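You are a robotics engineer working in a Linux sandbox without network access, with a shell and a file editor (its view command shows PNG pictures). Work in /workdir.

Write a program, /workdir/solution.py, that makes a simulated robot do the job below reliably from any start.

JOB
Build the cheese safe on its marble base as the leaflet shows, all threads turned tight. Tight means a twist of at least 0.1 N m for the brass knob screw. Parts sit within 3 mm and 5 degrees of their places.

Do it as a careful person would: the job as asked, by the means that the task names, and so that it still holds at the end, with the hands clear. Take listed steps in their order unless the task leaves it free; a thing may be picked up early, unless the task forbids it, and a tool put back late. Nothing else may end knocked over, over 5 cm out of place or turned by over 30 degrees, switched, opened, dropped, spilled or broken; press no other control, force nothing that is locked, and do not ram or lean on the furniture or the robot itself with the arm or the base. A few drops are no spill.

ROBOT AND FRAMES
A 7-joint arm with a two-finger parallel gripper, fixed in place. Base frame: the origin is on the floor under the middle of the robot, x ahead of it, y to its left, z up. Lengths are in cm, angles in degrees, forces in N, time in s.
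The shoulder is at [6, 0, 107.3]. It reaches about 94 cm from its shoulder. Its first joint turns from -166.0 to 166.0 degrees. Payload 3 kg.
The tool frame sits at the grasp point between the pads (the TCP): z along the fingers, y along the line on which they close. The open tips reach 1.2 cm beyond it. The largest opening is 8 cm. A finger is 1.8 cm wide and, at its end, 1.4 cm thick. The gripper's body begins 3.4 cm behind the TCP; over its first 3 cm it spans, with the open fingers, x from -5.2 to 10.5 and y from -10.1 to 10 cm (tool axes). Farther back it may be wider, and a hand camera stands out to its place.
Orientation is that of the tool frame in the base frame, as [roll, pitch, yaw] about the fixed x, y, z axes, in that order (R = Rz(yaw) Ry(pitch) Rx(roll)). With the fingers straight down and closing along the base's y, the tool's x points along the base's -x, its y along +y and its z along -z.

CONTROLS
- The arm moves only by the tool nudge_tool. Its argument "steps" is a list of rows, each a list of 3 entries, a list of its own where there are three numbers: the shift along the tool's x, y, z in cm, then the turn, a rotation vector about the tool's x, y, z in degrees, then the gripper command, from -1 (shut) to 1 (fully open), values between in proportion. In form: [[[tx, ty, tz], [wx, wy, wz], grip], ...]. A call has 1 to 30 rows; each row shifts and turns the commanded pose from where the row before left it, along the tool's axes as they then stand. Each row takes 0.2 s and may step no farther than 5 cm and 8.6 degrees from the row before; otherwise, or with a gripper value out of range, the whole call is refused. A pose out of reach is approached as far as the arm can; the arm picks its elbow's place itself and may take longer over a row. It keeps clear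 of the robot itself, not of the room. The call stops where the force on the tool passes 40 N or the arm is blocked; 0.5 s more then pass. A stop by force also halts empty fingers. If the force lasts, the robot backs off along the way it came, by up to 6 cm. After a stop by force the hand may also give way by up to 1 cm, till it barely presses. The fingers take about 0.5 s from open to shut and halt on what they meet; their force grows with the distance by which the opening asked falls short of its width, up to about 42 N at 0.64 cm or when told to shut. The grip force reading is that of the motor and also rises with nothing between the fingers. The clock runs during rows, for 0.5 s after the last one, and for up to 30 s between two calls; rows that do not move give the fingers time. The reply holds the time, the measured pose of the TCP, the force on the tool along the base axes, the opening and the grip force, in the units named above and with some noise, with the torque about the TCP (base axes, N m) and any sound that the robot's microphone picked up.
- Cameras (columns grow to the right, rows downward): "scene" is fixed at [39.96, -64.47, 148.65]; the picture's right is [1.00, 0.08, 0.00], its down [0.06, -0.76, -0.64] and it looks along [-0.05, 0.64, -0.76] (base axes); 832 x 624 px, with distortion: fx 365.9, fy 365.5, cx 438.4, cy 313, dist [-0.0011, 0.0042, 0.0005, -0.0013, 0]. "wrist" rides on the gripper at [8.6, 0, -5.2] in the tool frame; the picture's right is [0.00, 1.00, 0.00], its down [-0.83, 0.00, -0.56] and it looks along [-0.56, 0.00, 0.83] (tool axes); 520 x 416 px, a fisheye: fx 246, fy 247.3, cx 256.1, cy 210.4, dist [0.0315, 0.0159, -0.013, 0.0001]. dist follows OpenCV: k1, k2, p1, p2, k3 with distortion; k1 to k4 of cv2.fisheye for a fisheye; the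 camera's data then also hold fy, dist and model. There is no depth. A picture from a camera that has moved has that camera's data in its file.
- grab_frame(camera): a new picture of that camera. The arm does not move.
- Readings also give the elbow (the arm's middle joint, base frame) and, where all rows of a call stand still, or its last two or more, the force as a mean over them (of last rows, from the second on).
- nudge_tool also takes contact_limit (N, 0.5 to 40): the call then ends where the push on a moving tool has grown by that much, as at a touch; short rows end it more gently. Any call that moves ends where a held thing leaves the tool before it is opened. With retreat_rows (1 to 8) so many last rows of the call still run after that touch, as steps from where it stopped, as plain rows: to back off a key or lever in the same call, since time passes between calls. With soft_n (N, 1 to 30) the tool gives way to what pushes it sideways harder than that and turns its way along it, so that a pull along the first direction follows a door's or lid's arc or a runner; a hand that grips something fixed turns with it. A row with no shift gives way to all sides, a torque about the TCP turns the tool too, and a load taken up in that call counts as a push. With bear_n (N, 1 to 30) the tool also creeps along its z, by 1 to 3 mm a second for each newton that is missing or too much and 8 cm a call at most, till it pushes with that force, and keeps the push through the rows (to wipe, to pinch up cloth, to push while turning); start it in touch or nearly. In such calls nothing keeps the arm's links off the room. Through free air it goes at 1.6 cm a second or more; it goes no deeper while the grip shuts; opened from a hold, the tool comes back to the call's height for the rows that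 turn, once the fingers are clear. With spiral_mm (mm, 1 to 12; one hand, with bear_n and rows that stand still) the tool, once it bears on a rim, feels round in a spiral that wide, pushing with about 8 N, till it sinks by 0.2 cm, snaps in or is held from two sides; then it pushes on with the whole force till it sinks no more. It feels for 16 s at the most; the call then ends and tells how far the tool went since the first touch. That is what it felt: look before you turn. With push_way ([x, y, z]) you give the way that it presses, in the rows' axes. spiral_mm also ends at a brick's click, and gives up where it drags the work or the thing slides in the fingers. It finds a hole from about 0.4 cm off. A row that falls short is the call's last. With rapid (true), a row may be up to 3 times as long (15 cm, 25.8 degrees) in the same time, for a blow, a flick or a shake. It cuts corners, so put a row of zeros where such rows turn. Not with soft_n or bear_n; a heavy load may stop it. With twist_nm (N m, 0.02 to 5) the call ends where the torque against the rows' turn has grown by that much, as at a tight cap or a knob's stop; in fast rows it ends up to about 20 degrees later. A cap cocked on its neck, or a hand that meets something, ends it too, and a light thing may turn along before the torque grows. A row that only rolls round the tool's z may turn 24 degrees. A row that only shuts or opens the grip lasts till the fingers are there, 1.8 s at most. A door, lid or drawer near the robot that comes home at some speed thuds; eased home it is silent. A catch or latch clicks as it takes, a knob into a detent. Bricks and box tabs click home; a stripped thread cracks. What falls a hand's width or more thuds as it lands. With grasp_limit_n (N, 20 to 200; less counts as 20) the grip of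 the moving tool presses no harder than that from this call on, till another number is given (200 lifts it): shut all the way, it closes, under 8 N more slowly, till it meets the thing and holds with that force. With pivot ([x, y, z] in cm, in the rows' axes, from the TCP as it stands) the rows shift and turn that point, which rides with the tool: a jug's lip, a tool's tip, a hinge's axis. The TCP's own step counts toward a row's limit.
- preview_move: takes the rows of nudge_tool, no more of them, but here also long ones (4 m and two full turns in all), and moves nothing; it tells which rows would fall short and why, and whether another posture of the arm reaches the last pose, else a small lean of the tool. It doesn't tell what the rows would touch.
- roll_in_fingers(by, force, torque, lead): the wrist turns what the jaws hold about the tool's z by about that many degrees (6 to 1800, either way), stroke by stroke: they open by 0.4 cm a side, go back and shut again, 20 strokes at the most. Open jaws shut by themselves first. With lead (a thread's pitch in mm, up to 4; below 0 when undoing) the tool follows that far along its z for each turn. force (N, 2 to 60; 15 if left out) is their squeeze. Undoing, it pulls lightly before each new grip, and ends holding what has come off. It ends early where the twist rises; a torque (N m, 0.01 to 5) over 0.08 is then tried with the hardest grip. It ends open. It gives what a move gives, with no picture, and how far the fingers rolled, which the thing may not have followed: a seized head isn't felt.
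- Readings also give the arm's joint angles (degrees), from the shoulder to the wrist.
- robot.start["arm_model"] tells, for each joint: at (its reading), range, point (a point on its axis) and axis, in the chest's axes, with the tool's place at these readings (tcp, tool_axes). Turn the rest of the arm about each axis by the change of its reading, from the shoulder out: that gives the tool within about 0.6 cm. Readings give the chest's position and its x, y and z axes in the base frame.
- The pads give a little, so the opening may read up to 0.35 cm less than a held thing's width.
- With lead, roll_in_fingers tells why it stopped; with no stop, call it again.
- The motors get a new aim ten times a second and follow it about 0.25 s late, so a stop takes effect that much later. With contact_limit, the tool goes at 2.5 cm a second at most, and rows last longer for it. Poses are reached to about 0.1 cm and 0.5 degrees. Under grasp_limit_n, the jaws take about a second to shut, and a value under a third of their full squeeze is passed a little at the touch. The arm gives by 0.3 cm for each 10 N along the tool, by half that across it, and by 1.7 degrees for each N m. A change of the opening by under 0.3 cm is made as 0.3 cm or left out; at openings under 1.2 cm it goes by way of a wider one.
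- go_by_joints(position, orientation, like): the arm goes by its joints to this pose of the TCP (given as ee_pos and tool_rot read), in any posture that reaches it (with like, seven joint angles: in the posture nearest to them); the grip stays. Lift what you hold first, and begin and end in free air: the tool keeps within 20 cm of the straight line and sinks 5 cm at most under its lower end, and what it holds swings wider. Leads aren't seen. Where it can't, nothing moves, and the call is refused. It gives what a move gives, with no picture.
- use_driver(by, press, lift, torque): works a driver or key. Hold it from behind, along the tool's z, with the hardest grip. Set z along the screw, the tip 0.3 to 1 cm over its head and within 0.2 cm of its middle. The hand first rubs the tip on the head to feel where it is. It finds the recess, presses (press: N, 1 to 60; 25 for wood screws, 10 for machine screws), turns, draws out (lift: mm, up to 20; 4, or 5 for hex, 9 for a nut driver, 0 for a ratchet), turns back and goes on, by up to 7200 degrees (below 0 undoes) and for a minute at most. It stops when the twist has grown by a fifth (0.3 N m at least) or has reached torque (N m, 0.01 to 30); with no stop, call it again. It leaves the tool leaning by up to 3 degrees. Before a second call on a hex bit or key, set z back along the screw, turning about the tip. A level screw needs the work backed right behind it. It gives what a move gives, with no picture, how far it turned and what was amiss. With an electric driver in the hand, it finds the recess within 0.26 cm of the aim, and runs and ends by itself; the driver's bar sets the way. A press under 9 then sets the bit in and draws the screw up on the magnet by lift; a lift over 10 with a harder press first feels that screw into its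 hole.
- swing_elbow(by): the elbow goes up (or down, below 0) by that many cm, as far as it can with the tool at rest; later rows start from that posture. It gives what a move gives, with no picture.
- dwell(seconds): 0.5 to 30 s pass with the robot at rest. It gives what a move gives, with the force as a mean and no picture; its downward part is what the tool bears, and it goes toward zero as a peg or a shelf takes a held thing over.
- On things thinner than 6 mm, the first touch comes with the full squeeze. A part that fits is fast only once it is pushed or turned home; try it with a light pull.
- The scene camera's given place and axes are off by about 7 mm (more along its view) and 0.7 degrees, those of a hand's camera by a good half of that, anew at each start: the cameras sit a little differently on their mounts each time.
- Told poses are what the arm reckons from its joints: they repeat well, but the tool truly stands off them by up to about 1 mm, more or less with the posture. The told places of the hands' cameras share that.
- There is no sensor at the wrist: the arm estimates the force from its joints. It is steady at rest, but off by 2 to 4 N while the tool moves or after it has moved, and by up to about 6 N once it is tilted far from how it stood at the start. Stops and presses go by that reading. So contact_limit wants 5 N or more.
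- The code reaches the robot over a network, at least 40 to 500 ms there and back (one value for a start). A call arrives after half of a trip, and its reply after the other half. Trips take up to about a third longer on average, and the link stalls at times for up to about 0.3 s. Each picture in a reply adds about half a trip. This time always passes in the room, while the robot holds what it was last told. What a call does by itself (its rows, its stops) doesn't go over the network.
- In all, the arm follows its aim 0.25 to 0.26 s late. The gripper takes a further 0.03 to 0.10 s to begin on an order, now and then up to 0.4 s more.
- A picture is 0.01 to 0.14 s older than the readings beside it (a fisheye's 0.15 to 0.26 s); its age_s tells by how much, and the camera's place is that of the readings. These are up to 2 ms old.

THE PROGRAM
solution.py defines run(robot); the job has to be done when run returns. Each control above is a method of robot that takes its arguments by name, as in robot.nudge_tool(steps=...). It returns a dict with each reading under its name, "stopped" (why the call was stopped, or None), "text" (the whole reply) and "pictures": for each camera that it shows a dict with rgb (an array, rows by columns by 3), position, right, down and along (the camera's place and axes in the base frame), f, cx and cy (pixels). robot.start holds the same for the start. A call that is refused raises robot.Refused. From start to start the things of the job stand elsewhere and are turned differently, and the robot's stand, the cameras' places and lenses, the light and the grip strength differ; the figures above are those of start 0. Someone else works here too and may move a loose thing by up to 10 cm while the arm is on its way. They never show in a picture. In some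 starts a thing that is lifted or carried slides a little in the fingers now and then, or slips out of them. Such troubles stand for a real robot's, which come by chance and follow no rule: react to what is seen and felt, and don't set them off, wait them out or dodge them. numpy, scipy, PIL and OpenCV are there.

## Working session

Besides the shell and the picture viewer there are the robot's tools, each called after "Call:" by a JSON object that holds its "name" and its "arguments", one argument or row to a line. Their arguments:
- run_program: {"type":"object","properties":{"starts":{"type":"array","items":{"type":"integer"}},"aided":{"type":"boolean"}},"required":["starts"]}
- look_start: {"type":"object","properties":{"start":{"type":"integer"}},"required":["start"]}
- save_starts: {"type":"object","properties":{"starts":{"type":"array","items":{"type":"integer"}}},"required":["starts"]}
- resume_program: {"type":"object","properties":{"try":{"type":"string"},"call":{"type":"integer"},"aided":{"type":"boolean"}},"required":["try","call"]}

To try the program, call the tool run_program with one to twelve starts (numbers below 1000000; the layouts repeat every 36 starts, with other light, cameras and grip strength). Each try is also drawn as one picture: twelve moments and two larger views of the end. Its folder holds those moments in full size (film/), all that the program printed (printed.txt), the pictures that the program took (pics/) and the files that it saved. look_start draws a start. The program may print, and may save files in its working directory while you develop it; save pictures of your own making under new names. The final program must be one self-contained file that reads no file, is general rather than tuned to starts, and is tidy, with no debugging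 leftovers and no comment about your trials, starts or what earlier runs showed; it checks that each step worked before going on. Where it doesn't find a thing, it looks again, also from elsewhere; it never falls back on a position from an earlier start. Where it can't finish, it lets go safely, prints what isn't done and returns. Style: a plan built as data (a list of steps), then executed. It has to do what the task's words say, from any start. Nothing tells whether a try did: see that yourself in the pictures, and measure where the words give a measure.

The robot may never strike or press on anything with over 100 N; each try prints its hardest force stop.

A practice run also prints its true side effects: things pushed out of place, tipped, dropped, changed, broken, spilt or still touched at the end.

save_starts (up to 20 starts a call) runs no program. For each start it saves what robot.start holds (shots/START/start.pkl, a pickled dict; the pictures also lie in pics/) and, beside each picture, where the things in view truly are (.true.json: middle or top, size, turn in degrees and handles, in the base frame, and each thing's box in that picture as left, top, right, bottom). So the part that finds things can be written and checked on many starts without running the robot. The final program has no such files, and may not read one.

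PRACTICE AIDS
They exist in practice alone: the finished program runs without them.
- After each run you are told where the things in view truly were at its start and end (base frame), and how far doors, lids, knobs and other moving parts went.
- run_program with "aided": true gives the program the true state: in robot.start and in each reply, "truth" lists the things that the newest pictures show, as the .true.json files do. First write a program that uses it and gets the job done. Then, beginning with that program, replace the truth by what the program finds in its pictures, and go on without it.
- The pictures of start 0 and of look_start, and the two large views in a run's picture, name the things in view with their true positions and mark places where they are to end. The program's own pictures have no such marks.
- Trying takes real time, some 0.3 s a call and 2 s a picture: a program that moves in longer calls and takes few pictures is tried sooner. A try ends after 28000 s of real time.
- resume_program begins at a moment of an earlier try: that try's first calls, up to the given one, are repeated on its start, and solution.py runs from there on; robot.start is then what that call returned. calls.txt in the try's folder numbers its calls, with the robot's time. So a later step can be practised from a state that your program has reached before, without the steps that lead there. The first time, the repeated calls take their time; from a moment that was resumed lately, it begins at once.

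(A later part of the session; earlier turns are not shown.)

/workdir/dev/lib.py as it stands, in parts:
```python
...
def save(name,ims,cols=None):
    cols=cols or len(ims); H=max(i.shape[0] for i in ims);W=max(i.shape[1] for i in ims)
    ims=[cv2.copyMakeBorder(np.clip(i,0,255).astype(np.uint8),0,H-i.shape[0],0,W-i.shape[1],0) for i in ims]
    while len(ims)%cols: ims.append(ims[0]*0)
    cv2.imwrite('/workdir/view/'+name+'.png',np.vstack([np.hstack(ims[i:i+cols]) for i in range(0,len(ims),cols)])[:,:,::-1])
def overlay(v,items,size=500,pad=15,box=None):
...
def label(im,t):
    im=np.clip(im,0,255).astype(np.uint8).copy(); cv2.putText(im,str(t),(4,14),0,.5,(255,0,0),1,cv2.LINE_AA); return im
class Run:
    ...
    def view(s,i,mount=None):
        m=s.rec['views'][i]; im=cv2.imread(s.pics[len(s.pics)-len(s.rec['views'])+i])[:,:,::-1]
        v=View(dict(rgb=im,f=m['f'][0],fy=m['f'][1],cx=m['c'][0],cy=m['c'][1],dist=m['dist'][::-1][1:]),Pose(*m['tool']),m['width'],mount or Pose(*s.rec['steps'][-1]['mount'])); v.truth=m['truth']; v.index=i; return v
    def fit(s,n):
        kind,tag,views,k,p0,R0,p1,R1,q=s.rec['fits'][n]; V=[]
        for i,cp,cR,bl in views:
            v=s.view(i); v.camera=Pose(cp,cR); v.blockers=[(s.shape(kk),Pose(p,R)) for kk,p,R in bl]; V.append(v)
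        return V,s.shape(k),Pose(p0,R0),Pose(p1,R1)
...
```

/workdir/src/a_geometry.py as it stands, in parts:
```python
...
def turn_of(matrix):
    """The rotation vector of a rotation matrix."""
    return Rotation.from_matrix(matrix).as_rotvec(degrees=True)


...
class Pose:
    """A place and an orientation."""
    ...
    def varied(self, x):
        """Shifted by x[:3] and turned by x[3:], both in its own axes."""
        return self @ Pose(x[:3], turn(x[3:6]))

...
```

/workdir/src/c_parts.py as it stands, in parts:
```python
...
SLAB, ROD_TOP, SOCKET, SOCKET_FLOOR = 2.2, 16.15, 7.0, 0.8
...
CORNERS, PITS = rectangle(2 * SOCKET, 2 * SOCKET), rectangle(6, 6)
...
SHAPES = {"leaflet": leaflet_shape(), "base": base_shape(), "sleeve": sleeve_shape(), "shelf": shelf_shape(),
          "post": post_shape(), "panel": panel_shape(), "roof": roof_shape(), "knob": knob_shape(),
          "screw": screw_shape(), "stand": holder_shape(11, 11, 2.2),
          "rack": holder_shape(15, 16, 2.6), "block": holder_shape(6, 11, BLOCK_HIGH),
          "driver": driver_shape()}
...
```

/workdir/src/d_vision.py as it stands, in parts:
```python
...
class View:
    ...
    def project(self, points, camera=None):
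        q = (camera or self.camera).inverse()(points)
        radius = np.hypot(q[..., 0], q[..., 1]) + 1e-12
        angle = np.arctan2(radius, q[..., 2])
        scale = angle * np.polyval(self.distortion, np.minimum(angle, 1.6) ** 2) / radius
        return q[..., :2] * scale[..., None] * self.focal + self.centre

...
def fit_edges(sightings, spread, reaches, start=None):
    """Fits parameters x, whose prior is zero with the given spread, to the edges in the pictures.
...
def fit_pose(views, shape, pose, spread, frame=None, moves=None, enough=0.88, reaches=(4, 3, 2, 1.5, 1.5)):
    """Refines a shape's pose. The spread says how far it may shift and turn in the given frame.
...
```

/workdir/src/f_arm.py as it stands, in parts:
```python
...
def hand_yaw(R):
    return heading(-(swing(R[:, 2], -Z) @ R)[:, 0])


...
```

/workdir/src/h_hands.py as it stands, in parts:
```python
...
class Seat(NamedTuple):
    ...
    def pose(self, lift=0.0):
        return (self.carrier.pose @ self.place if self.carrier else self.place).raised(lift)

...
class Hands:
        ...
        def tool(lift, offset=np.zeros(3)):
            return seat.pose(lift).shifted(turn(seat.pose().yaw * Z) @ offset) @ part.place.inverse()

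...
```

```bash
cd /workdir && grep -v '^  \. \|^   view' runs/050_start20/trace.txt | cut -c1-190; for s in 13 14 15 16 17 18 21; do grep -h '^table\|^calibration\|TROUBLE\|MOVED' runs/050_start$s/trace.txt | cut -c1-170; done
```

```text
STEP find the base call 0 cpu 1
   fit 0  base [4] q0.97 n298 [ 0.13  0.53 -1.12  0.    0.    2.06] | [41.63 56.28 73.88] 44.06 T [-0.37  0.48 -0.14] 90 tilt 0
find base [(1.9, array([41.63, 56.28, 73.88]))]
elbow 5.27
   fit 1  base [13] q1.00 n295 [ 0.33 -0.26  0.26 -0.04 -0.31 -0.39] | [41.96 56.02 74.14] 43.67 T [-0.08  0.22  0.12] 90 tilt 0
   fit 2  base [14] q1.00 n296 [ 0.58 -0.39  0.16 -0.27  0.31 -0.14] | [42.21 55.9  74.04] 43.92 T [0.25 0.13 0.02] 90 tilt 0
   fit 3  base [15] q0.96 n298 [ 0.02 -0.05  0.11  0.54  0.33  0.04] | [41.66 56.23 73.99] 44.09 T [-0.3   0.36 -0.04] 90 tilt 0
   fit 4  base [16] q1.00 n298 [-0.17 -0.57  0.25  0.61  0.54 -0.13] | [41.46 55.72 74.13] 43.93 T [-0.46 -0.17  0.1 ] 90 tilt 0
   fit 5  base [17] q0.99 n295 [ 0.18 -0.92  0.16  0.17  0.94 -0.14] | [41.81 55.36 74.04] 43.92 T [-0.05 -0.46  0.02] 90 tilt 0
calibration [-0.31 -0.11 -0.13  0.26 -0.2   0.9  -0.21 -0.5   0.2  -0.96] 0.85 [41.63 56.28 73.88]
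TROUBLE find the base the base could not be measured
   fit 6  base [22] q0.98 n298 [ 0.15  0.53 -1.07  0.    0.    2.07] | [41.65 56.28 73.93] 44.07 T [-0.35  0.48 -0.1 ] 90 tilt 0
find base [(1.91, array([41.65, 56.28, 73.93]))]
elbow 4.99
   fit 7  base [31] q0.99 n295 [ 0.31 -0.23  0.21 -0.02 -0.32 -0.41] | [41.96 56.05 74.14] 43.67 T [-0.08  0.25  0.11] 90 tilt 0
   fit 8  base [32] q1.00 n296 [ 0.57 -0.37  0.12 -0.3   0.34 -0.15] | [42.22 55.91 74.04] 43.92 T [0.26 0.15 0.02] 90 tilt 0
   fit 9  base [33] q0.97 n298 [ 0.02 -0.06  0.06  0.52  0.37  0.02] | [41.67 56.22 73.99] 44.1 T [-0.28  0.35 -0.04] 90 tilt 0
   fit 10  base [34] q1.00 n298 [-0.17 -0.57  0.2   0.6   0.51 -0.14] | [41.48 55.71 74.13] 43.93 T [-0.45 -0.18  0.11] 90 tilt 0
   fit 11  base [35] q0.99 n295 [ 0.18 -0.88  0.15  0.21  0.91 -0.17] | [41.83 55.39 74.08] 43.91 T [-0.04 -0.44  0.05] 90 tilt 0
calibration [-0.34 -0.13 -0.14  0.2  -0.12  0.85 -0.21 -0.49  0.17 -0.91] 0.85 [41.65 56.28 73.93]
calibration [-0.34 -0.17 -0.1   0.18 -0.13  0.88 -0.   -0.    0.02 -0.03] 0.85 [41.85 55.78 74.03]
STEP find the parts call 82 cpu 13
table 0.55 [50.84 65.22 74.05] 135.1
   fit 12  roof [22, 21, 23, 19] q0.58 n683 [-0.05 -0.04  0.    0.    0.   -0.12] | [32.7  78.46 74.05] 35.88 T [ 0.1  -0.04  0.05] 90 tilt 0
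   fit 13  roof [22, 21, 23, 19] q0.41 n683 [ 1.56 -1.73  0.    0.    0.   -0.57] | [32.31 79.02 74.05] 35.43 T [-0.29  0.52  0.05] 89 tilt 0
   fit 14  roof [22, 21, 23, 19] q0.37 n679 [-0.1   0.08  0.    0.    0.   -0.42] | [34.4  76.08 74.05] 35.58 T [ 1.8  -2.42  0.05] 90 tilt 0
find roof [(1.47, array([32.7 , 78.46, 74.05]))]
   fit 15  rack [23, 24, 30, 22] q0.62 n408 [-0.16  0.36  0.    0.    0.    1.7 ] | [56.59 42.11 74.05] 145.7 T [-0.21  0.11  0.05] 180 tilt 0
   fit 16  rack [23, 24, 22, 30] q0.47 n401 [0.08 0.15 0.   0.   0.   1.68] | [54.33 43.65 74.05] 145.68 T [-2.47  1.65  0.05] 180 tilt 0
   fit 17  rack [23, 24, 30, 18] q0.59 n391 [-0.15  0.17  0.    0.    0.    1.22] | [54.35 38.67 74.05] 145.22 T [-2.45 -3.33  0.05] 179 tilt 0
find rack [(1.36, array([56.59, 42.11, 74.05])), (1.19, array([54.35, 38.67, 74.05]))]
   fit 18  block [24, 25, 23, 30] q0.53 n539 [ 0.03  0.2   0.    0.    0.   -1.89] | [68.28 28.7  74.05] -7.89 
   fit 19  block [24, 23, 25, 30] q0.35 n533 [ 0.04 -0.07  0.    0.    0.   -1.39] | [65.79 31.93 74.05] -97.39 
   fit 20  block [24, 25, 23, 30] q0.38 n508 [-0.21  0.08  0.    0.    0.   -3.3 ] | [70.79 29.83 74.05] 50.7 
find block []
   fit 21  stand [24, 23, 25, 30] q0.34 n2177 [-0.04 -0.05  0.    0.    0.   -0.59] | [67.71 28.7  74.05] 59.41 
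   fit 22  stand [21, 22, 20, 19] q0.62 n1897 [-0.45  1.45  0.    0.    0.   -1.02] | [10.8  71.2  74.05] 28.98 T [ 0.   -0.    0.05] 90 tilt 0
   fit 23  stand [24, 25, 23, 29] q0.32 n2331 [0.06 0.01 0.   0.   0.   0.7 ] | [70.06 26.76 74.05] 54.7 
find stand [(0.99, array([10.8 , 71.2 , 74.05]))]
   fit 24  shelf [21, 22, 19, 20] q0.70 n416 [0.07 0.03 0.   0.   0.   0.  ] | [17.82 57.78 74.05] 30.0 T [-0.18 -0.02  0.05] 70 tilt 0
find shelf [(1.4, array([17.82, 57.78, 74.05]))]
END cpu 35
calibration [ 0.51  0.43 -0.53  0.25  0.   -0.    0.04  0.52  0.53 -0.01] 0.99 [52.62 50.34 73.37]
calibration [ 0.51  0.46 -0.56  0.26  0.    0.    0.   -0.   -0.02 -0.  ] 0.99 [52.31 50.76 73.96]
table 0.94 [61.64 61.44 73.94] 134.92
calibration [-0.01 -0.06  0.09 -0.06 -0.38  0.25  0.02 -0.26 -0.11 -0.46] 0.97 [40.18 54.56 74.09]
calibration [-0.01 -0.07  0.09 -0.06 -0.38  0.25  0.   -0.    0.   -0.01] 0.97 [40.39 54.41 73.97]
table 0.79 [47.27 61.68 73.97] 135.06
calibration [ 0.32 -0.21  0.31 -0.16 -0.15 -0.01  0.03  0.21 -0.38 -0.05] 0.99 [47.74 46.27 74.44]
calibration [ 0.32 -0.21  0.31 -0.16 -0.15 -0.01 -0.   -0.    0.   -0.  ] 0.98 [47.61 46.43 74.05]
table 0.84 [58.12 58.04 74.05] 134.97
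calibration [ 0.41 -0.1   0.56 -0.32 -0.29  0.1   0.31  0.28 -0.57 -0.24] 0.98 [46.73 44.97 74.52]
calibration [ 0.41 -0.06  0.52 -0.3  -0.3   0.11  0.   -0.   -0.02 -0.01] 0.97 [46.74 45.39 74.02]
table 0.88 [54.35 54.54 74.  ] 135.12
calibration [ 0.18 -0.4   0.22 -0.18  0.   -0.49 -0.15  0.17 -0.36  0.48] 0.99 [49.83 42.54 74.38]
calibration [ 0.18 -0.37  0.21 -0.16  0.01 -0.5   0.   -0.   -0.02  0.  ] 0.99 [49.6  42.53 74.07]
table 0.77 [61.39 54.62 74.05] 135.16
calibration [ 0.31  0.15  1.   -0.4   0.26  0.16  0.73  0.52 -0.91 -0.1 ] 0.99 [51.32 42.05 74.88]
calibration [ 0.31  0.17  0.98 -0.38  0.26  0.17  0.    0.   -0.02 -0.  ] 0.99 [51.45 42.93 74.02]
table 0.86 [61.56 54.55 74.  ] 135.02
calibration [-0.23  0.03 -0.58 -0.11 -0.3   0.53 -0.1  -0.24  0.51 -0.65] 0.98 [39.79 40.65 73.49]
calibration [-0.23  0.05 -0.6  -0.1  -0.31  0.53  0.   -0.   -0.01 -0.01] 0.98 [39.87 40.4  74.04]
table 0.85 [54.62 54.48 74.03] 134.89
```

```bash
cd /workdir && cat src/f_arm.py; head -12 runs/050_start20/calls.txt | cut -c1-200; head -12 runs/050_start21/calls.txt | cut -c1-200
```

```text
# --------------------------------------------------------------------------------------- arm

SHOULDER = np.array([6.0, 0.0, 107.3])
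UPPER_ARM, FOREARM, HAND_LONG, WRIST_OFFSET, LINK_RADIUS = 32.65, 39.25, 20.7, 8.8, 5.8
DOWN = np.diag([-1.0, 1.0, -1.0])
OPEN, TIP, FINGER_HALF = 8.0, 1.2, 0.9
HAND_BOXES = np.array([[(-2.4, -10.4, -10), (2.4, 10.4, -3.4)],      # palm
                       [(0, -1.5, -10), (10.5, 1.5, -4.8)],          # camera
                       [(-5.3, -3.0, -10), (0, 3.0, -4.5)],          # its counterpart
                       [(-3.7, -10.2, -16), (3.7, 0, -10)]])         # the lug on the flange


class Trouble(Exception):
    """A step did not go as planned."""


def azimuth(p):
    return heading(p - SHOULDER)


def around(distance, angle, z):
    """The point at that distance and azimuth from the shoulder, and at that height."""
    return SHOULDER * (1, 1, 0) + distance * toward(angle) + z * Z


def pointing(yaw, tilt=0.0):
    """Fingers down with the camera behind the given heading, then tipped toward that heading."""
    return turn(yaw * Z) @ DOWN @ turn(-tilt * Y)


def hand_yaw(R):
    return heading(-(swing(R[:, 2], -Z) @ R)[:, 0])


def tilt_of(tool):
    return angle_between(tool.R[:, 2], -Z)


def wrist_of(tool):
    """Where the wrist joint sits for a pose of the tool."""
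    along = tool.R[:, 2]
    back = tool.p - HAND_LONG * along
    out = back - SHOULDER
    return back - WRIST_OFFSET * unit(out - along * (out @ along))


def elbow_of(wrist):
    """Where the elbow sits when it is at its highest."""
    span, out = min(norm(wrist - SHOULDER), UPPER_ARM + FOREARM), unit(wrist - SHOULDER)
    ahead = (span ** 2 + UPPER_ARM ** 2 - FOREARM ** 2) / (2 * span)
    return SHOULDER + ahead * out + np.sqrt(max(UPPER_ARM ** 2 - ahead ** 2, 0)) * unit(Z - out[2] * out)


def spare_reach(tool):
    return UPPER_ARM + FOREARM - norm(wrist_of(tool) - SHOULDER)


def spare_bend(tool):
    """How far the wrist is from bending over backward, as it does where the fingers point away from the robot."""
    outward, sideways, _ = turn(-azimuth(tool.p) * Z) @ tool.R[:, 2]
    return 60 * max(min(0.78, norm((tool.p - SHOULDER)[:2]) / 62) - outward, abs(sideways) - 0.75 * outward)


def wrist_roll(tool):
    """The hand's heading relative to the arm, unwrapped about the middle of the last joint's range."""
    return wrap(hand_yaw(tool.R) - azimuth(tool.p) - 45) + 45


def spare_roll(tool):
    return 164 - abs(wrist_roll(tool) - 45) - 0.6 * max(0.0, tilt_of(tool) - 15)


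def within_reach(tool, spare=1.2):
    """The pose, drawn toward the robot as far as the arm's length asks."""
    for _ in range(3):
        tool = tool.shifted(-max(0.0, spare - spare_reach(tool)) * toward(azimuth(tool.p)))
    return tool


def finger_boxes(opening):
    inner = opening / 2
    return np.array([[(-half, a, low), (half, b, high)]
                     for half, thick, low, high in ((FINGER_HALF, 1.4, -TIP, TIP), (1.1, 2.7, -3.4, -TIP))
                     for a, b in ((inner, inner + thick), (-inner - thick, -inner))])


def cloud_of(boxes):
    shape = Shape()
    for low, high in boxes:
        shape.block(low, high)
    return shape.cloud


BODY_CLOUD = cloud_of(HAND_BOXES)


@cache
def finger_cloud(opening):
    return cloud_of(finger_boxes(opening))


def hand_cloud(opening):
    return np.vstack([BODY_CLOUD, finger_cloud(opening)])


def clearance(tool, opening, cloud):
    """How far the hand and the forearm stay from the points. The fingers' gap counts fourfold."""
    cloud = cloud[np.abs(cloud[:, :2] - tool.p[:2]).max(1) < 35]
    if not len(cloud):
        return 20.0
    local = tool.inverse()(cloud)

    def gap(beyond):
        return (np.linalg.norm(np.maximum(beyond, 0), axis=1) + np.minimum(beyond.max(1), 0)).min(initial=20)

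    close = local[np.abs(local).max(1) < 9]
    gaps = [gap(np.maximum(low - local, local - high)) for low, high in HAND_BOXES]
    gaps += [4 * gap(np.maximum(low - close, close - high)) for low, high in finger_boxes(opening)]
    gaps.append(gap(np.c_[np.hypot(local[:, 0], local[:, 1]) - 5.3, np.abs(local[:, 2] + 18.5) - 8.7]))

    wrist = wrist_of(tool)
    elbow = elbow_of(wrist)
    fork = wrist + 7.5 * unit(np.cross(wrist - elbow, tool.R[:, 2]))
    for a, b in ((wrist, elbow), (fork, elbow), (wrist, fork)):
        share = np.clip((cloud - a) @ (b - a) / norm(b - a) ** 2, 0, 1)
        gaps.append(np.linalg.norm(cloud - a - share[:, None] * (b - a), axis=1).min() - LINK_RADIUS)
    return min(gaps)


def eased(length, pace, first, last):
    """Shares of a way, in steps that grow from first to pace and shrink again to last."""
    rising, falling = [], []
    while sum(rising) + sum(falling) < length or not falling:
        up, down = min(pace, first * 1.8 ** len(rising)), min(pace, last * 1.8 ** len(falling))
        if down <= up or not falling:
            falling.append(down)
        else:
            rising.append(up)
    steps = np.array(rising + falling[::-1])
    return np.cumsum(steps) / steps.sum()


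def station_of(pose):
    """A pose of the tool as numbers that can be blended: its place, its heading and its tilt."""
    yaw = hand_yaw(pose.R)
    return np.r_[pose.p, yaw, turn_of(pointing(yaw).T @ pose.R)]


def pose_at(station):
    return Pose(station[:3], pointing(station[3]) @ turn(station[4:]))


def through(stations, pace):
    """Poses along the way through the stations, at most a pace apart, with a soft start and end."""
    legs = np.diff(stations, axis=0)
    turns = np.abs(legs[:, 3]) + np.linalg.norm(legs[:, 4:], axis=1)
    marks = np.r_[0, np.cumsum(np.maximum(np.linalg.norm(legs[:, :3], axis=1), turns * pace / 7.5) + 1e-6)]
    stops = marks[-1] * eased(marks[-1], pace, min(0.7, pace), min(0.3, pace))
    return [pose_at(station) for station in np.array([np.interp(stops, marks, c) for c in np.transpose(stations)]).T]


def straight(start, end, pace):
    a, b = station_of(start), station_of(end)
    b[3] = a[3] + wrap(b[3] - a[3])
    return through([a, b], pace)


class Arm:
    """The robot's controls in terms of poses."""

    def __init__(self, robot):
        self.robot, self.opening, self.last_view = robot, OPEN, None
        self.note(robot.start)
        self.told_mount = self.mount = self.pose.inverse() @ told_camera(robot.start["pictures"]["wrist"])

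    def note(self, reply, aim=None, pressing=False):
        """Takes over a reply. The aim is the commanded pose, which the arm follows in small jumps."""
        self.pose = Pose(reply["ee_pos"],
                         Rotation.from_euler("xyz", reply["tool_rot"], degrees=True).as_matrix())
        self.width, self.stopped = reply["width"], reply["stopped"]
        self.last_joint, self.elbow = reply["joint angles"][6], reply["elbow"]
        if aim is None or self.stopped:
            self.aim = self.pose
        elif pressing:
            self.aim = aim
        else:
            self.aim = Pose(self.pose.p + np.clip(aim.p - self.pose.p, -0.08, 0.08),
                            turn(np.clip(turn_of(aim.R @ self.pose.R.T), -0.33, 0.33)) @ self.pose.R)
        dbg_reply(reply)

    def follow(self, path, pressing=False, opening=None, **options):
        """Goes through the poses and then rests, with a new opening if one is given; tells whether it got there."""
        poses, grips = [self.aim, *path], [self.opening] * len(path)
        self.opening = self.opening if opening is None else float(np.clip(opening, 0, OPEN))
        poses, grips = poses + [poses[-1]] * 3, grips + [self.opening] * 3
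        for i in range(0, len(grips), 30):
            batch = poses[i:i + 31]
            steps = [a.inverse() @ b for a, b in zip(batch, batch[1:])]
            rows = [[s.p.tolist(), turn_of(s.R).tolist(), 2 * grip / OPEN - 1] for s, grip in zip(steps, grips[i:])]
            self.note(self.robot.nudge_tool(steps=rows, **options), batch[-1], pressing)
            if "left the tool" in (self.stopped or ""):
                raise Trouble("it slipped out of the fingers")
            if self.stopped:
                return False
        return True

    def go(self, path, **options):
        """A move that expects to meet nothing."""
        if not self.follow(path, **options):
            raise Trouble(f"the arm was stopped ({self.stopped})")

    def move(self, goal, pace=2.0):
        self.go(straight(self.aim, goal, pace))

    def creep(self, goal, limit=9.0):
        """A slow move among things that expects to meet nothing."""
        spare = min(1.2, spare_reach(self.aim), spare_reach(goal))
        self.go([within_reach(pose, spare) for pose in straight(self.aim, goal, 1.5)], contact_limit=limit)

    def feel(self, goal, limit=6.0, pace=0.2):
        """A slow straight move that ends at a touch; tells whether it got to the goal."""
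        return self.follow(straight(self.aim, goal, pace), pressing=True, contact_limit=limit)

    def stations_to(self, goal):
        """The present station and the goal's, turned the way round that the last joint can go."""
        a, b = station_of(self.aim), station_of(goal)
        rolled = wrap(wrist_roll(self.aim) + self.last_joint) - self.last_joint
        b[3] = a[3] + wrist_roll(goal) + azimuth(goal.p) - rolled - azimuth(self.aim.p)
        return a, b

    def raise_elbow(self):
        """Brings the elbow back up if it has swivelled aside."""
        sag = elbow_of(wrist_of(self.pose))[2] - self.elbow[2]
        if sag > 4 and tilt_of(self.pose) < 30:
            dbg("elbow", sag)
            self.note(self.robot.swing_elbow(by=sag), self.aim)

    def lift(self, by, limit=15.0):
        self.creep(within_reach(self.aim.raised(by), 0.3), limit)

    def grip(self, opening):
        self.follow([], True, opening)

    def picture(self):
        picture = self.robot.grab_frame(camera="wrist")["pictures"]["wrist"]
        self.pose = Pose(self.pose.p, told_camera(picture).R @ self.told_mount.R.T)
        self.last_view = View(picture, self.pose, self.width, self.mount)
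        return self.last_view
1 4.2 s nudge_tool
2 4.4 s grab_frame
3 7.8 s nudge_tool
4 8.0 s grab_frame
5 11.4 s nudge_tool
6 11.6 s grab_frame
7 15.5 s nudge_tool
8 15.6 s grab_frame
9 19.4 s nudge_tool
10 19.6 s grab_frame
11 23.4 s nudge_tool
12 23.6 s grab_frame
1 4.0 s nudge_tool
2 4.2 s grab_frame
3 7.6 s nudge_tool
4 7.8 s grab_frame
5 11.2 s nudge_tool
6 11.3 s grab_frame
7 15.1 s nudge_tool
8 15.3 s grab_frame
9 19.1 s nudge_tool
10 19.3 s grab_frame
11 23.1 s nudge_tool
12 23.3 s grab_frame
```

```bash
cd /workdir && cat > /tmp/t.py <<'E'
exec(open('/workdir/dev/lib.py').read())
R=Run('050_start20')
ims=[]
for n in (12,15,18,22):
    V,sh,p0,p1=R.fit(n)
    ims.append(label(overlay(V[0],[(sh,p1)],450),f'fit{n} v{V[0].index}'))
ims+= [R.view(22).image[:,35:485], R.view(24).image[:,35:485]]
save('t',ims,3)
for s in (20,21,13):
    m=Run(f'050_start{s}').rec['views'][0]; print(m['f'],m['c'],m['dist'])
E
python3 /tmp/t.py; cat src/d_vision.py
```

```text
[246.  247.3] [256.1 210.4] [ 0.    -0.013  0.016  0.032  1.   ]
[246.  247.3] [256.1 210.4] [ 0.    -0.013  0.016  0.032  1.   ]
[246.  247.3] [256.1 210.4] [ 0.    -0.013  0.016  0.032  1.   ]

# ------------------------------------------------------------------------------------ vision

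def hand_shape(opening):
    """The fingers and the palm in the tool's frame, as far as they block the wrist camera."""
    hand, inner = Shape().block((-30, -30, -30), (2.6, 30, -3.7)), opening / 2
    for side in (1, -1):
        for half, near, far, low, high in ((1.0, 0.0, 1.5, -1.2, 1.25), (1.15, 0.5, 2.4, -2.2, -0.3),
                                           (1.3, 0.2, 3.0, -4.0, -1.6)):
            ys = sorted((side * (inner + near), side * (inner + far)))
            hand.block((-half, ys[0], low), (half, ys[1], high))
    return hand


def told_camera(picture):
    axes = np.array([picture[name] for name in ("right", "down", "along")], float).T
    return Pose(picture["position"], Rotation.from_matrix(axes).as_matrix())


def edge_strength(step, contrast):
    """How strong a step in colour is, where it is of the expected kind."""
    grey = step.mean(-1, keepdims=True)
    plain = np.sqrt(3 * grey[..., 0] ** 2 + 4 * ((step - grey) ** 2).sum(-1))
    return np.where(contrast.any(-1), np.maximum((step * contrast).sum(-1), 0), plain)


class View:
    """A wrist picture with the tool's pose and the camera's mount on the tool."""

    def __init__(self, picture, tool, opening, mount):
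        self.image = cv2.GaussianBlur(picture["rgb"].astype(np.float32), (0, 0), 0.7)
        self.focal = np.array([picture["f"], picture["fy"]])
        self.centre = np.array([picture["cx"], picture["cy"]])
        self.distortion = np.r_[1, picture["dist"]][::-1]
        self.tool, self.hand = tool, hand_shape(opening)
        self.blockers = []              # (shape, pose) of known things that may be in the way
        self.camera = tool @ mount

    def imagined(self, tool, blockers):
        """The same camera on the tool at another pose, to foresee what it would show."""
        view = copy(self)
        view.tool, view.camera, view.blockers = tool, tool @ self.tool.inverse() @ self.camera, blockers
        return view

    def project(self, points, camera=None):
        q = (camera or self.camera).inverse()(points)
        radius = np.hypot(q[..., 0], q[..., 1]) + 1e-12
        angle = np.arctan2(radius, q[..., 2])
        scale = angle * np.polyval(self.distortion, np.minimum(angle, 1.6) ** 2) / radius
        return q[..., :2] * scale[..., None] * self.focal + self.centre

    def rays(self, uv):
        """The directions in which pixels look."""
        flat, angles = (uv - self.centre) / self.focal, np.linspace(0, 1.6, 200)
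        angle = np.interp(np.linalg.norm(flat, axis=1), angles * np.polyval(self.distortion, angles ** 2), angles)
        return np.c_[unit(flat) * np.sin(angle)[:, None], np.cos(angle)] @ self.camera.R.T

    def frames(self, uv):
        """Which pixels lie well inside the picture and its round field."""
        half = np.array(self.image.shape[1::-1]) / 2
        return (np.abs(uv - half) < half - 6).all(-1) & (np.linalg.norm(uv - half, axis=-1) < half[0] - 8)

    def shows(self, points):
        """Which points lie in the picture and are not behind the hand or a blocker."""
        inside = self.frames(self.project(points))
        for shape, pose in [(self.hand, self.tool)] + self.blockers:
            back = pose.inverse()
            inside[inside] = ~shape.hides(back(self.camera.p), back(points[inside]), 0.11)
        return inside

    def sample(self, uv, image=None):
        uv = np.asarray(uv, np.float32)
        return cv2.remap(self.image if image is None else image, uv[..., 0], uv[..., 1],
                         cv2.INTER_CUBIC, borderMode=cv2.BORDER_REPLICATE)

    def sight(self, shape, pose):
        """The edges of a shape that this view should show: points, normals in the picture, contrasts."""
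        eye = pose.inverse()(self.camera.p)
        rows = shape.edges(eye)
        rows = rows[~shape.hides(eye, rows[:, :3], -0.03)]
        points = pose(rows[:, :3])
        keep = self.shows(points)
        rows, points = rows[keep], points[keep]
        uv = self.project(points)
        along = self.project(points + 0.02 * rows[:, 3:6] @ pose.R.T) - uv
        inward = self.project(points + 0.02 * rows[:, 6:9] @ pose.R.T) - uv
        normals = unit(along)[:, ::-1] * (1, -1)
        normals *= np.where((normals * inward).sum(1) < 0, -1, 1)[:, None]
        return rows[:, :3], uv, normals, rows[:, 9:]

    def profiles(self, uv, normals, contrasts, reach):
        """How strongly an edge shows at each half pixel along each normal, from -reach to reach."""
        offsets = np.arange(-reach - 0.5, reach + 0.75, 0.5)
        line = uv[:, None] + offsets[None, :, None] * normals[:, None]
        side = normals[:, None, ::-1] * (1, -1)
        colours = sum(self.sample(line + s * side) for s in (-1.2, 0, 1.2)) / 3
        return offsets[1:-1], edge_strength(colours[:, 2:] - colours[:, :-2], contrasts[:, None])

    def match(self, uv, normals, contrasts, reach):
        """The best edge along each normal: its offset in pixels and its strength."""
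        offsets, strength = self.profiles(uv, normals, contrasts, reach + 0.5)
        left, middle, right = strength[:, :-2], strength[:, 1:-1], strength[:, 2:]
        peaks = np.where((middle >= left) & (middle > right), middle, 0)
        best = (np.sqrt(peaks) * np.exp(-0.5 * (offsets[1:-1] / reach) ** 2)).argmax(1)
        i = np.arange(len(uv))
        a, b, c = left[i, best], middle[i, best], right[i, best]
        fine = np.clip(0.5 * (a - c) / np.minimum(a - 2 * b + c, -1e-6), -0.5, 0.5)
        return offsets[1:-1][best] + 0.5 * fine, peaks[i, best]


class Fit:
    """The outcome of an edge fit."""

    def __init__(self, x, errors, strengths):
        self.x, self.count = x, len(errors)
        self.agreeing = (np.abs(errors) < 0.8) & (strengths > 2.5)
        self.quality = float(self.agreeing.mean()) if self.count else 0.0
        self.pose = None

    @property
    def support(self):
        """How many more points agree than chance would give."""
        return (self.quality - 0.45) * self.count


def fit_edges(sightings, spread, reaches, start=None):
    """Fits parameters x, whose prior is zero with the given spread, to the edges in the pictures.

    Each sighting is (view, shape, place); place(x) gives the shape's pose and the camera's.
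    """
    spread = np.array(spread, float)
    free = np.flatnonzero(spread > 0)
    x = np.zeros(len(spread)) if start is None else np.array(start, float)
    errors = strengths = np.zeros(0)
    for reach in reaches:
        found = []
        for view, shape, place in sightings:
            pose, view.camera = place(x)
            points, uv, normals, contrasts = view.sight(shape, pose)
            if len(points):
                offsets, strength = view.match(uv, normals, contrasts, reach)
                found.append((view, place, points, normals, (uv * normals).sum(1) + offsets, strength))
        if not found:
            return Fit(x, np.zeros(0), np.zeros(0))

        def residuals(x):
            parts = []
            for view, place, points, normals, aims, _ in found:
                pose, camera = place(x)
                parts.append((view.project(pose(points), camera) * normals).sum(1) - aims)
            return np.concatenate(parts)

        strengths = np.concatenate([entry[-1] for entry in found])
        errors = residuals(x)
        slopes = np.array([residuals(x + 1e-3 * np.eye(len(x))[i]) - errors for i in free]).T / 1e-3
        trust = strengths ** 2 / (strengths ** 2 + 36)
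        prior, step = spread[free] ** -2, np.zeros(len(free))
        for scale in np.geomspace(reach, max(0.35, reach / 5), 6):
            weights = trust / (1 + ((errors + slopes @ step) / scale) ** 2) ** 2
            step = -np.linalg.solve(slopes.T @ (slopes * weights[:, None]) + np.diag(prior),
                                    slopes.T @ (weights * errors) + prior * x[free])
        x[free] += step
        errors = errors + slopes @ step
    return Fit(x, errors, strengths)


def grid(**axes):
    """All combinations of shifts (x, y, z) and turns (rx, ry, rz), each given as (extent, step)."""
    ticks = [np.arange(-extent, extent + step / 2, step) for extent, step in
             (axes.get(name, (0, 1)) for name in ("x", "y", "z", "rx", "ry", "rz"))]
    return np.stack(np.meshgrid(*ticks), -1).reshape(-1, 6)


def sweep(views, shape, pose, frame, moves):
    """The poses that the moves of a frame give a shape, those whose edges show best first."""
    turns, within, scores = turn(moves[:, 3:]), frame.inverse() @ pose, np.zeros(len(moves))
    for view in views:
        points, _, normals, contrasts = view.sight(shape, pose)
        pick = np.random.default_rng(0).permutation(len(points))[:200 // len(views)]
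        for batch in np.array_split(np.arange(len(moves)), len(moves) // 1000 + 1) if len(pick) else ():
            moved = within(points[pick]) @ turns[batch].transpose(0, 2, 1) + moves[batch, None, :3]
            uv = view.project(frame(moved))
            step = view.sample(uv + 1.5 * normals[pick]) - view.sample(uv - 1.5 * normals[pick])
            strength = edge_strength(step, contrasts[pick])
            scores[batch] += (strength ** 2 / (strength ** 2 + 15 ** 2)).sum(1)
    while scores.max() > 0:
        best = moves[scores.argmax()]
        yield frame.varied(best) @ within
        scores[(np.abs(moves - best) <= 0.21 * np.ptp(moves, axis=0)).all(1)] = 0


def fit_pose(views, shape, pose, spread, frame=None, moves=None, enough=0.88, reaches=(4, 3, 2, 1.5, 1.5)):
    """Refines a shape's pose. The spread says how far it may shift and turn in the given frame.

    Where that doesn't fit well enough, it starts again from the most promising of the moves.
    """
    frame = frame or pose
    within = frame.inverse() @ pose

    def refine(start):
        origin = start @ within.inverse()
        fit = fit_edges([(view, shape, lambda x, view=view: (origin.varied(x) @ within, view.camera))
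                         for view in views], spread, reaches)
        fit.pose = origin.varied(fit.x) @ within
        return fit

    near = refine(pose)
    if moves is None or near.quality >= enough:
        return near
    others = [refine(start) for start in islice(sweep(views, shape, pose, frame, moves), 3)]
    return max([near] + others, key=lambda fit: fit.quality + 0.05 * (fit is near))
```

View /workdir/view/t.png

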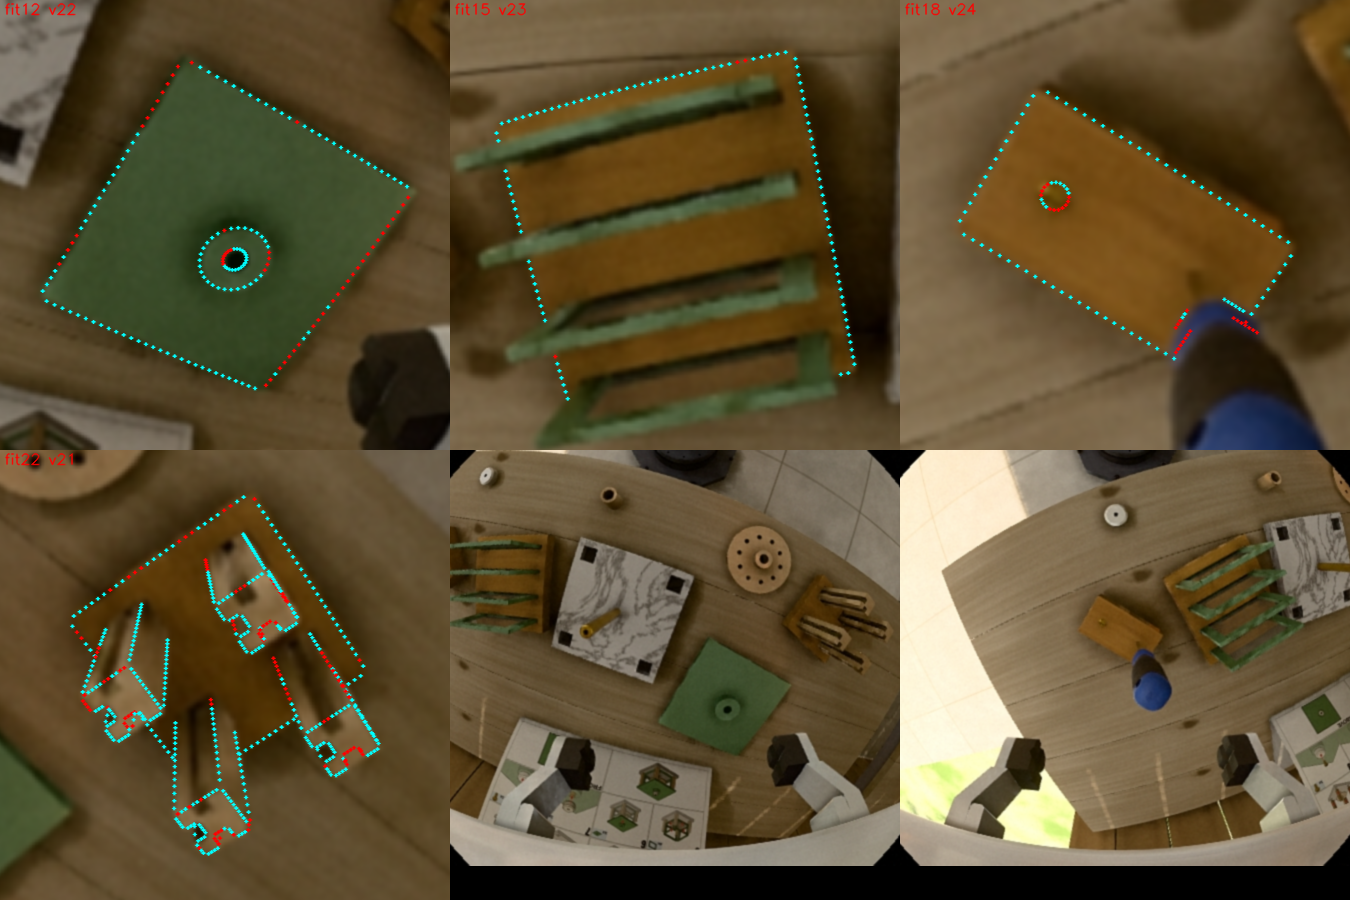

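```bash
cd /workdir && cat > /tmp/t.py <<'E'
exec(open('/workdir/dev/lib.py').read())
R=Run('050_start20')
st=R.rec['steps'][-1]; told=Pose(*st['told']); mount=Pose(*st['mount'])
base=Pose(*st['things'][0][1]); sh=SHAPES['base']
print('base',base.p,base.yaw,[ (t['centre'],t['yaw']) for t in R.view(31).truth if 'marble' in t['name']])
print('told',told.p, turn_of(told.R))
for i in list(range(13,18))+list(range(31,36)):
    v=R.view(i,mount)
    f=fit_edges([(v,sh,lambda x:(base,v.camera))],[1e-4],(1.5,))
    g=fit_pose([v],sh,base,(.5,.5,.5,1,1,1))
    print(i,'q0 %.2f'%f.quality,'q %.2f'%g.quality,g.pose.p-base.p,turn_of(g.pose.R@base.R.T),'tool',v.tool.p,hand_yaw(v.tool.R).round(2))
for a in R.rec['arm']:
    if 26<a[0]<38: print(a)
E
python3 /tmp/t.py; ls runs/050_start20/pics | head -8;
```

```text
base [41.845 55.777 74.048] 43.13724919836038 [([42.0, 55.8, 82.1], -46.0)]
told [ 8.679 -0.067 -5.235] [-26.828 -26.722  87.104]
000_scene.json
000_scene.png
000_wrist.json
000_wrist.png
002_wrist.json
002_wrist.png
005_wrist.json
005_wrist.pngTraceback (most recent call last):
  File "/tmp/t.py", line 11, in <module>
    print(i,'q0 %.2f'%f.quality,'q %.2f'%g.quality,g.pose.p-base.p,turn_of(g.pose.R@base.R.T),'tool',v.tool.p,hand_yaw(v.tool.R).round(2))
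                                                                                                              ^^^^^^^^^^^^^^^^^^^^^^^^
AttributeError: 'float' object has no attribute 'round'
```

```bash
cd /workdir && sed -i 's/hand_yaw(v.tool.R).round(2)/round(hand_yaw(v.tool.R),2)/' /tmp/t.py && python3 /tmp/t.py; cat runs/050_start20/pics/000_wrist.json; ls runs/050_start20/pics | sed -n 30,44p; cat runs/050_start20/pics/041_wrist.json
```

```text
base [41.845 55.777 74.048] 43.13724919836038 [([42.0, 55.8, 82.1], -46.0)]
told [ 8.679 -0.067 -5.235] [-26.828 -26.722  87.104]
13 q0 0.42 q 1.00 [ 0.2   -0.135 -0.046] [ 0.153  0.308 -0.101] tool [35.27 46.17 99.66] 57.65
14 q0 0.99 q 1.00 [-0.008 -0.012 -0.044] [ 0.149  0.32  -0.023] tool [41.7  56.31 99.69] -22.4
15 q0 0.91 q 0.96 [-0.025  0.008  0.008] [0.401 0.457 0.063] tool [43.1  58.61 99.69] 57.49
16 q0 0.98 q 1.00 [-0.011 -0.     0.052] [ 0.199  0.601 -0.015] tool [41.67 56.3  99.72] 147.46
17 q0 0.93 q 0.99 [-0.037 -0.028 -0.034] [ 0.051  0.551 -0.028] tool [41.65 56.34 99.68] -132.47
31 q0 0.41 q 0.99 [ 0.201 -0.108 -0.053] [ 0.158  0.293 -0.106] tool [35.25 46.26 99.65] 57.52
32 q0 1.00 q 1.00 [ 0.    -0.001 -0.043] [ 0.117  0.34  -0.021] tool [41.72 56.32 99.73] -22.19
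33 q0 0.92 q 0.97 [-0.012 -0.001  0.009] [0.361 0.451 0.064] tool [43.06 58.58 99.7 ] 57.63
34 q0 0.99 q 1.00 [ 0.005 -0.007  0.058] [ 0.201  0.577 -0.015] tool [41.69 56.34 99.68] 147.76
35 q0 0.93 q 0.99 [-0.016  0.003 -0.003] [ 0.083  0.515 -0.043] tool [41.71 56.34 99.74] -132.53
(27, [35.27, 46.17, 99.66], [-179.8, 20.0, -122.3], [9.59, 6.6, 139.09], [25.5, -1.6, 32.3, 139.3, 1.5, 22.1, -1.0])
(29, [41.7, 56.31, 99.69], [179.9, 0.0, 157.6], [20.61, 15.19, 132.31], [36.9, 26.3, 24.3, 95.8, -12.1, 60.4, 87.4])
(31, [43.1, 58.61, 99.69], [179.9, -24.8, -122.5], [24.18, 25.38, 116.72], [47.1, 60.2, 28.8, 36.6, -21.8, 111.5, 6.8])
(33, [41.67, 56.3, 99.72], [-179.9, -0.1, -32.6], [26.28, 12.02, 129.91], [14.3, 36.2, 53.6, 94.6, -31.6, 65.5, -71.2])
(35, [41.7, 56.28, 99.73], [179.9, 0.0, 47.5], [29.51, 10.48, 127.39], [7.1, 44.7, 65.9, 93.5, -42.9, 70.7, -145.6])
(36, [41.65, 56.34, 99.68], [180.0, -0.1, 47.5], [21.11, 14.88, 132.1], [34.1, 27.0, 27.7, 95.7, -14.0, 60.7, -161.4])
{"position": [31.57, 8.02, 112.05], "right": [0.0018, 1.0, 0.0047], "down": [0.8283, -0.0042, 0.5604], "along": [0.5604, 0.0029, -0.8283], "f": 246.0, "cx": 256.1, "cy": 210.4, "fy": 247.3, "dist": [0.0315, 0.0159, -0.013, 0.0001], "model": "fisheye", "age_s": 0.181}032_wrist.png
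035_wrist.json
035_wrist.png
038_wrist.json
038_wrist.png
041_wrist.json
041_wrist.png
044_wrist.json
044_wrist.png
048_wrist.json
048_wrist.png
055_wrist.json
055_wrist.png
058_wrist.json
058_wrist.png
{"position": [39.99, 53.79, 108.06], "right": [-0.843, 0.5379, 0.0012], "down": [0.5308, 0.8313, 0.1648], "along": [0.0876, 0.1397, -0.9863], "f": 246.0, "cx": 256.1, "cy": 210.4, "fy": 247.3, "dist": [0.0315, 0.0159, -0.013, 0.0001], "model": "fisheye", "age_s": 0.19}
```

```bash
cd /workdir && cat > /tmp/t.py <<'E'
exec(open('/workdir/dev/lib.py').read())
for run in ('050_start20','050_start21','050_start14','050_start17'):
    R=Run(run)
    st=R.rec['steps'][-1]; told=Pose(*st['told']); sh=SHAPES['base']
    start=R.fit(0)[3]
    tr=[ (t['centre'],t['yaw']) for t in R.view(14).truth if 'marble' in t['name']]
    views=[R.view(i,told) for i in range(13,18)]
    def placed(x, view): return start.varied([*x[6:9], 0, 0, x[9]]), view.tool @ told.varied(x)
    marks = np.array([(x, y, SLAB) for x, y in CORNERS] + [ROD_TOP * Z])
    seen=[v.project(R.fit(1+i)[3](marks)) for i,v in enumerate(views)]
    def misses(x):
        return np.concatenate([x] + [(view.project(placed(x, view)[0](marks), placed(x, view)[1]) - uv).ravel() for view, uv in zip(views, seen)])
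    print(run,tr,start.yaw)
    for loss in ('soft_l1','linear'):
        x=least_squares(misses, np.zeros(10), loss=loss).x
        print(loss,x); 
        if loss=='linear': print(misses(x)[10:].reshape(5,10).round(1))
        for reaches in ((4, 3, 2, 1.5, 1.5),(6,5,4,4,3,3,2,1.5)):
            sightings = [(view, sh, lambda x, view=view: placed(x, view)) for view in views]
            fit = fit_edges(sightings, [0.5] * 3 + [0.7] * 3 + [1, 1, 1.5, 2], reaches, x)
            print('   ',fit.x,round(fit.quality,2),placed(fit.x,views[0])[0].p,round(placed(fit.x,views[0])[0].yaw,2))
E
python3 /tmp/t.py
```

```text
050_start20 [([42.0, 55.8, 82.1], -46.0)] 44.05785180303788
soft_l1 [-0.392 -0.108 -0.088  0.3    0.145  0.446 -0.19  -0.568  0.138 -0.411]
    [-0.31  -0.114 -0.13   0.261 -0.199  0.903 -0.213 -0.504  0.201 -0.959] 0.85 [41.831 55.771 74.081] 43.1
    [-0.312 -0.117 -0.131  0.255 -0.197  0.911 -0.213 -0.504  0.201 -0.967] 0.85 [41.831 55.771 74.081] 43.09
linear [-0.384 -0.111 -0.086  0.298  0.124  0.467 -0.189 -0.575  0.139 -0.437]
[[ 1.   0.1  1.  -0.1  1.1  0.1  0.9  0.4  1.8  0.1]
 [-0.3  0.4 -0.2  0.5 -0.2  0.6 -0.1  0.7 -0.4 -0.6]
 [-1.2 -0.1 -1.3  0.2 -1.2  0.1 -1.3  0.2  0.5  0.1]
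 [ 0.  -0.6 -0.2 -0.9 -0.2 -0.4 -0.2 -0.4  0.2  0.4]
 [ 0.3 -0.3  0.3 -0.4  0.3 -0.1  0.5 -0.2 -1.1  0.3]]
    [-0.31  -0.116 -0.13   0.257 -0.198  0.904 -0.212 -0.504  0.201 -0.959] 0.85 [41.831 55.772 74.081] 43.1
    [-0.311 -0.117 -0.131  0.255 -0.198  0.91  -0.213 -0.505  0.201 -0.966] 0.85 [41.831 55.771 74.082] 43.09
050_start21 [([39.8, 40.4, 82.1], -50.0)] 40.79808291132869
soft_l1 [-0.303  0.088 -0.585 -0.031 -0.092  0.264 -0.121 -0.229  0.557 -0.306]
    [-0.231  0.028 -0.58  -0.114 -0.301  0.528 -0.105 -0.243  0.511 -0.648] 0.98 [39.867 40.4   74.004] 40.15
    [-0.232  0.024 -0.58  -0.121 -0.299  0.527 -0.104 -0.243  0.51  -0.647] 0.98 [39.867 40.4   74.003] 40.15
linear [-0.303  0.081 -0.584 -0.043 -0.091  0.262 -0.124 -0.228  0.557 -0.304]
[[ 0.   0.1 -0.  -0.1  0.  -0.2  0.  -0.1 -0.3 -0.3]
 [ 0.1 -0.  -0.1 -0.1 -0.1  0.1 -0.   0.   0.3  0.6]
 [ 0.  -0.3 -0.  -0.3 -0.1 -0.2  0.1 -0.1 -0.   0.4]
 [ 0.1  0.3  0.3  0.4  0.3  0.1  0.2  0.1 -0.   0. ]
 [-0.   0.1 -0.2  0.3 -0.   0.3 -0.2  0.1 -0.2 -1. ]]
    [-0.232  0.025 -0.581 -0.119 -0.299  0.528 -0.104 -0.243  0.511 -0.646] 0.98 [39.867 40.4   74.004] 40.15
    [-0.233  0.023 -0.58  -0.122 -0.298  0.527 -0.105 -0.243  0.51  -0.645] 0.98 [39.867 40.4   74.002] 40.15
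050_start14 [([40.4, 54.5, 82.1], 141.0)] 51.9022843364895
soft_l1 [-0.025 -0.068  0.086 -0.067 -0.328  0.162  0.013 -0.26  -0.101 -0.343]
    [-0.007 -0.064  0.093 -0.055 -0.383  0.246  0.015 -0.259 -0.115 -0.463] 0.97 [40.394 54.412 73.972] 51.44
    [-0.01  -0.068  0.095 -0.057 -0.378  0.244  0.015 -0.258 -0.117 -0.459] 0.97 [40.394 54.412 73.97 ] 51.44
linear [-0.026 -0.069  0.086 -0.069 -0.326  0.159  0.012 -0.26  -0.1   -0.339]
[[ 0.1  0.2 -0.  -0.  -0.   0.   0.   0.2 -0.1 -0. ]
 [ 0.1 -0.1 -0.  -0.1  0.  -0.1  0.  -0.1 -0.3 -0.1]
 [-0.3 -0.2 -0.2 -0.  -0.1 -0.1 -0.1 -0.1  0.2  0.3]
 [ 0.1  0.1  0.1 -0.  -0.  -0.1 -0.1  0.1  0.   0.4]
 [ 0.2  0.   0.   0.1  0.1  0.2  0.1  0.1  0.2 -0.5]]
    [-0.007 -0.061  0.093 -0.049 -0.384  0.247  0.015 -0.259 -0.115 -0.465] 0.97 [40.394 54.412 73.973] 51.44
    [-0.007 -0.061  0.091 -0.05  -0.384  0.245  0.015 -0.259 -0.114 -0.462] 0.97 [40.394 54.412 73.974] 51.44
050_start17 [([49.6, 42.5, 82.1], -36.0)] 53.96066648599762
soft_l1 [ 0.251 -0.301  0.207 -0.058 -0.189 -0.23  -0.153  0.156 -0.305  0.152]
    [ 0.185 -0.396  0.225 -0.184  0.005 -0.492 -0.15   0.173 -0.356  0.481] 0.99 [49.601 42.526 74.029] 54.44
    [ 0.185 -0.396  0.225 -0.185  0.005 -0.493 -0.15   0.173 -0.356  0.482] 0.99 [49.601 42.526 74.029] 54.44
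linear [ 0.25  -0.301  0.205 -0.059 -0.188 -0.228 -0.153  0.156 -0.304  0.15 ]
[[-0.2  0.2 -0.2  0.1 -0.   0.2 -0.1  0.3  0.1 -0.2]
 [-0.2  0.1 -0.1  0.1 -0.1  0.1 -0.1  0.1 -0.5 -0.1]
 [ 0.1 -0.1  0.2 -0.1  0.1 -0.1  0.2 -0.1  0.4  0.3]
 [-0.1 -0.  -0.1 -0.   0.   0.  -0.1 -0.   0.2  0.3]
 [ 0.1 -0.2  0.1 -0.1  0.2 -0.1  0.2 -0.2  0.  -0.4]]
    [ 0.185 -0.398  0.225 -0.189  0.003 -0.491 -0.15   0.173 -0.356  0.478] 0.99 [49.601 42.526 74.029] 54.44
    [ 0.185 -0.397  0.225 -0.186  0.003 -0.491 -0.15   0.173 -0.356  0.479] 0.99 [49.601 42.526 74.029] 54.44
```

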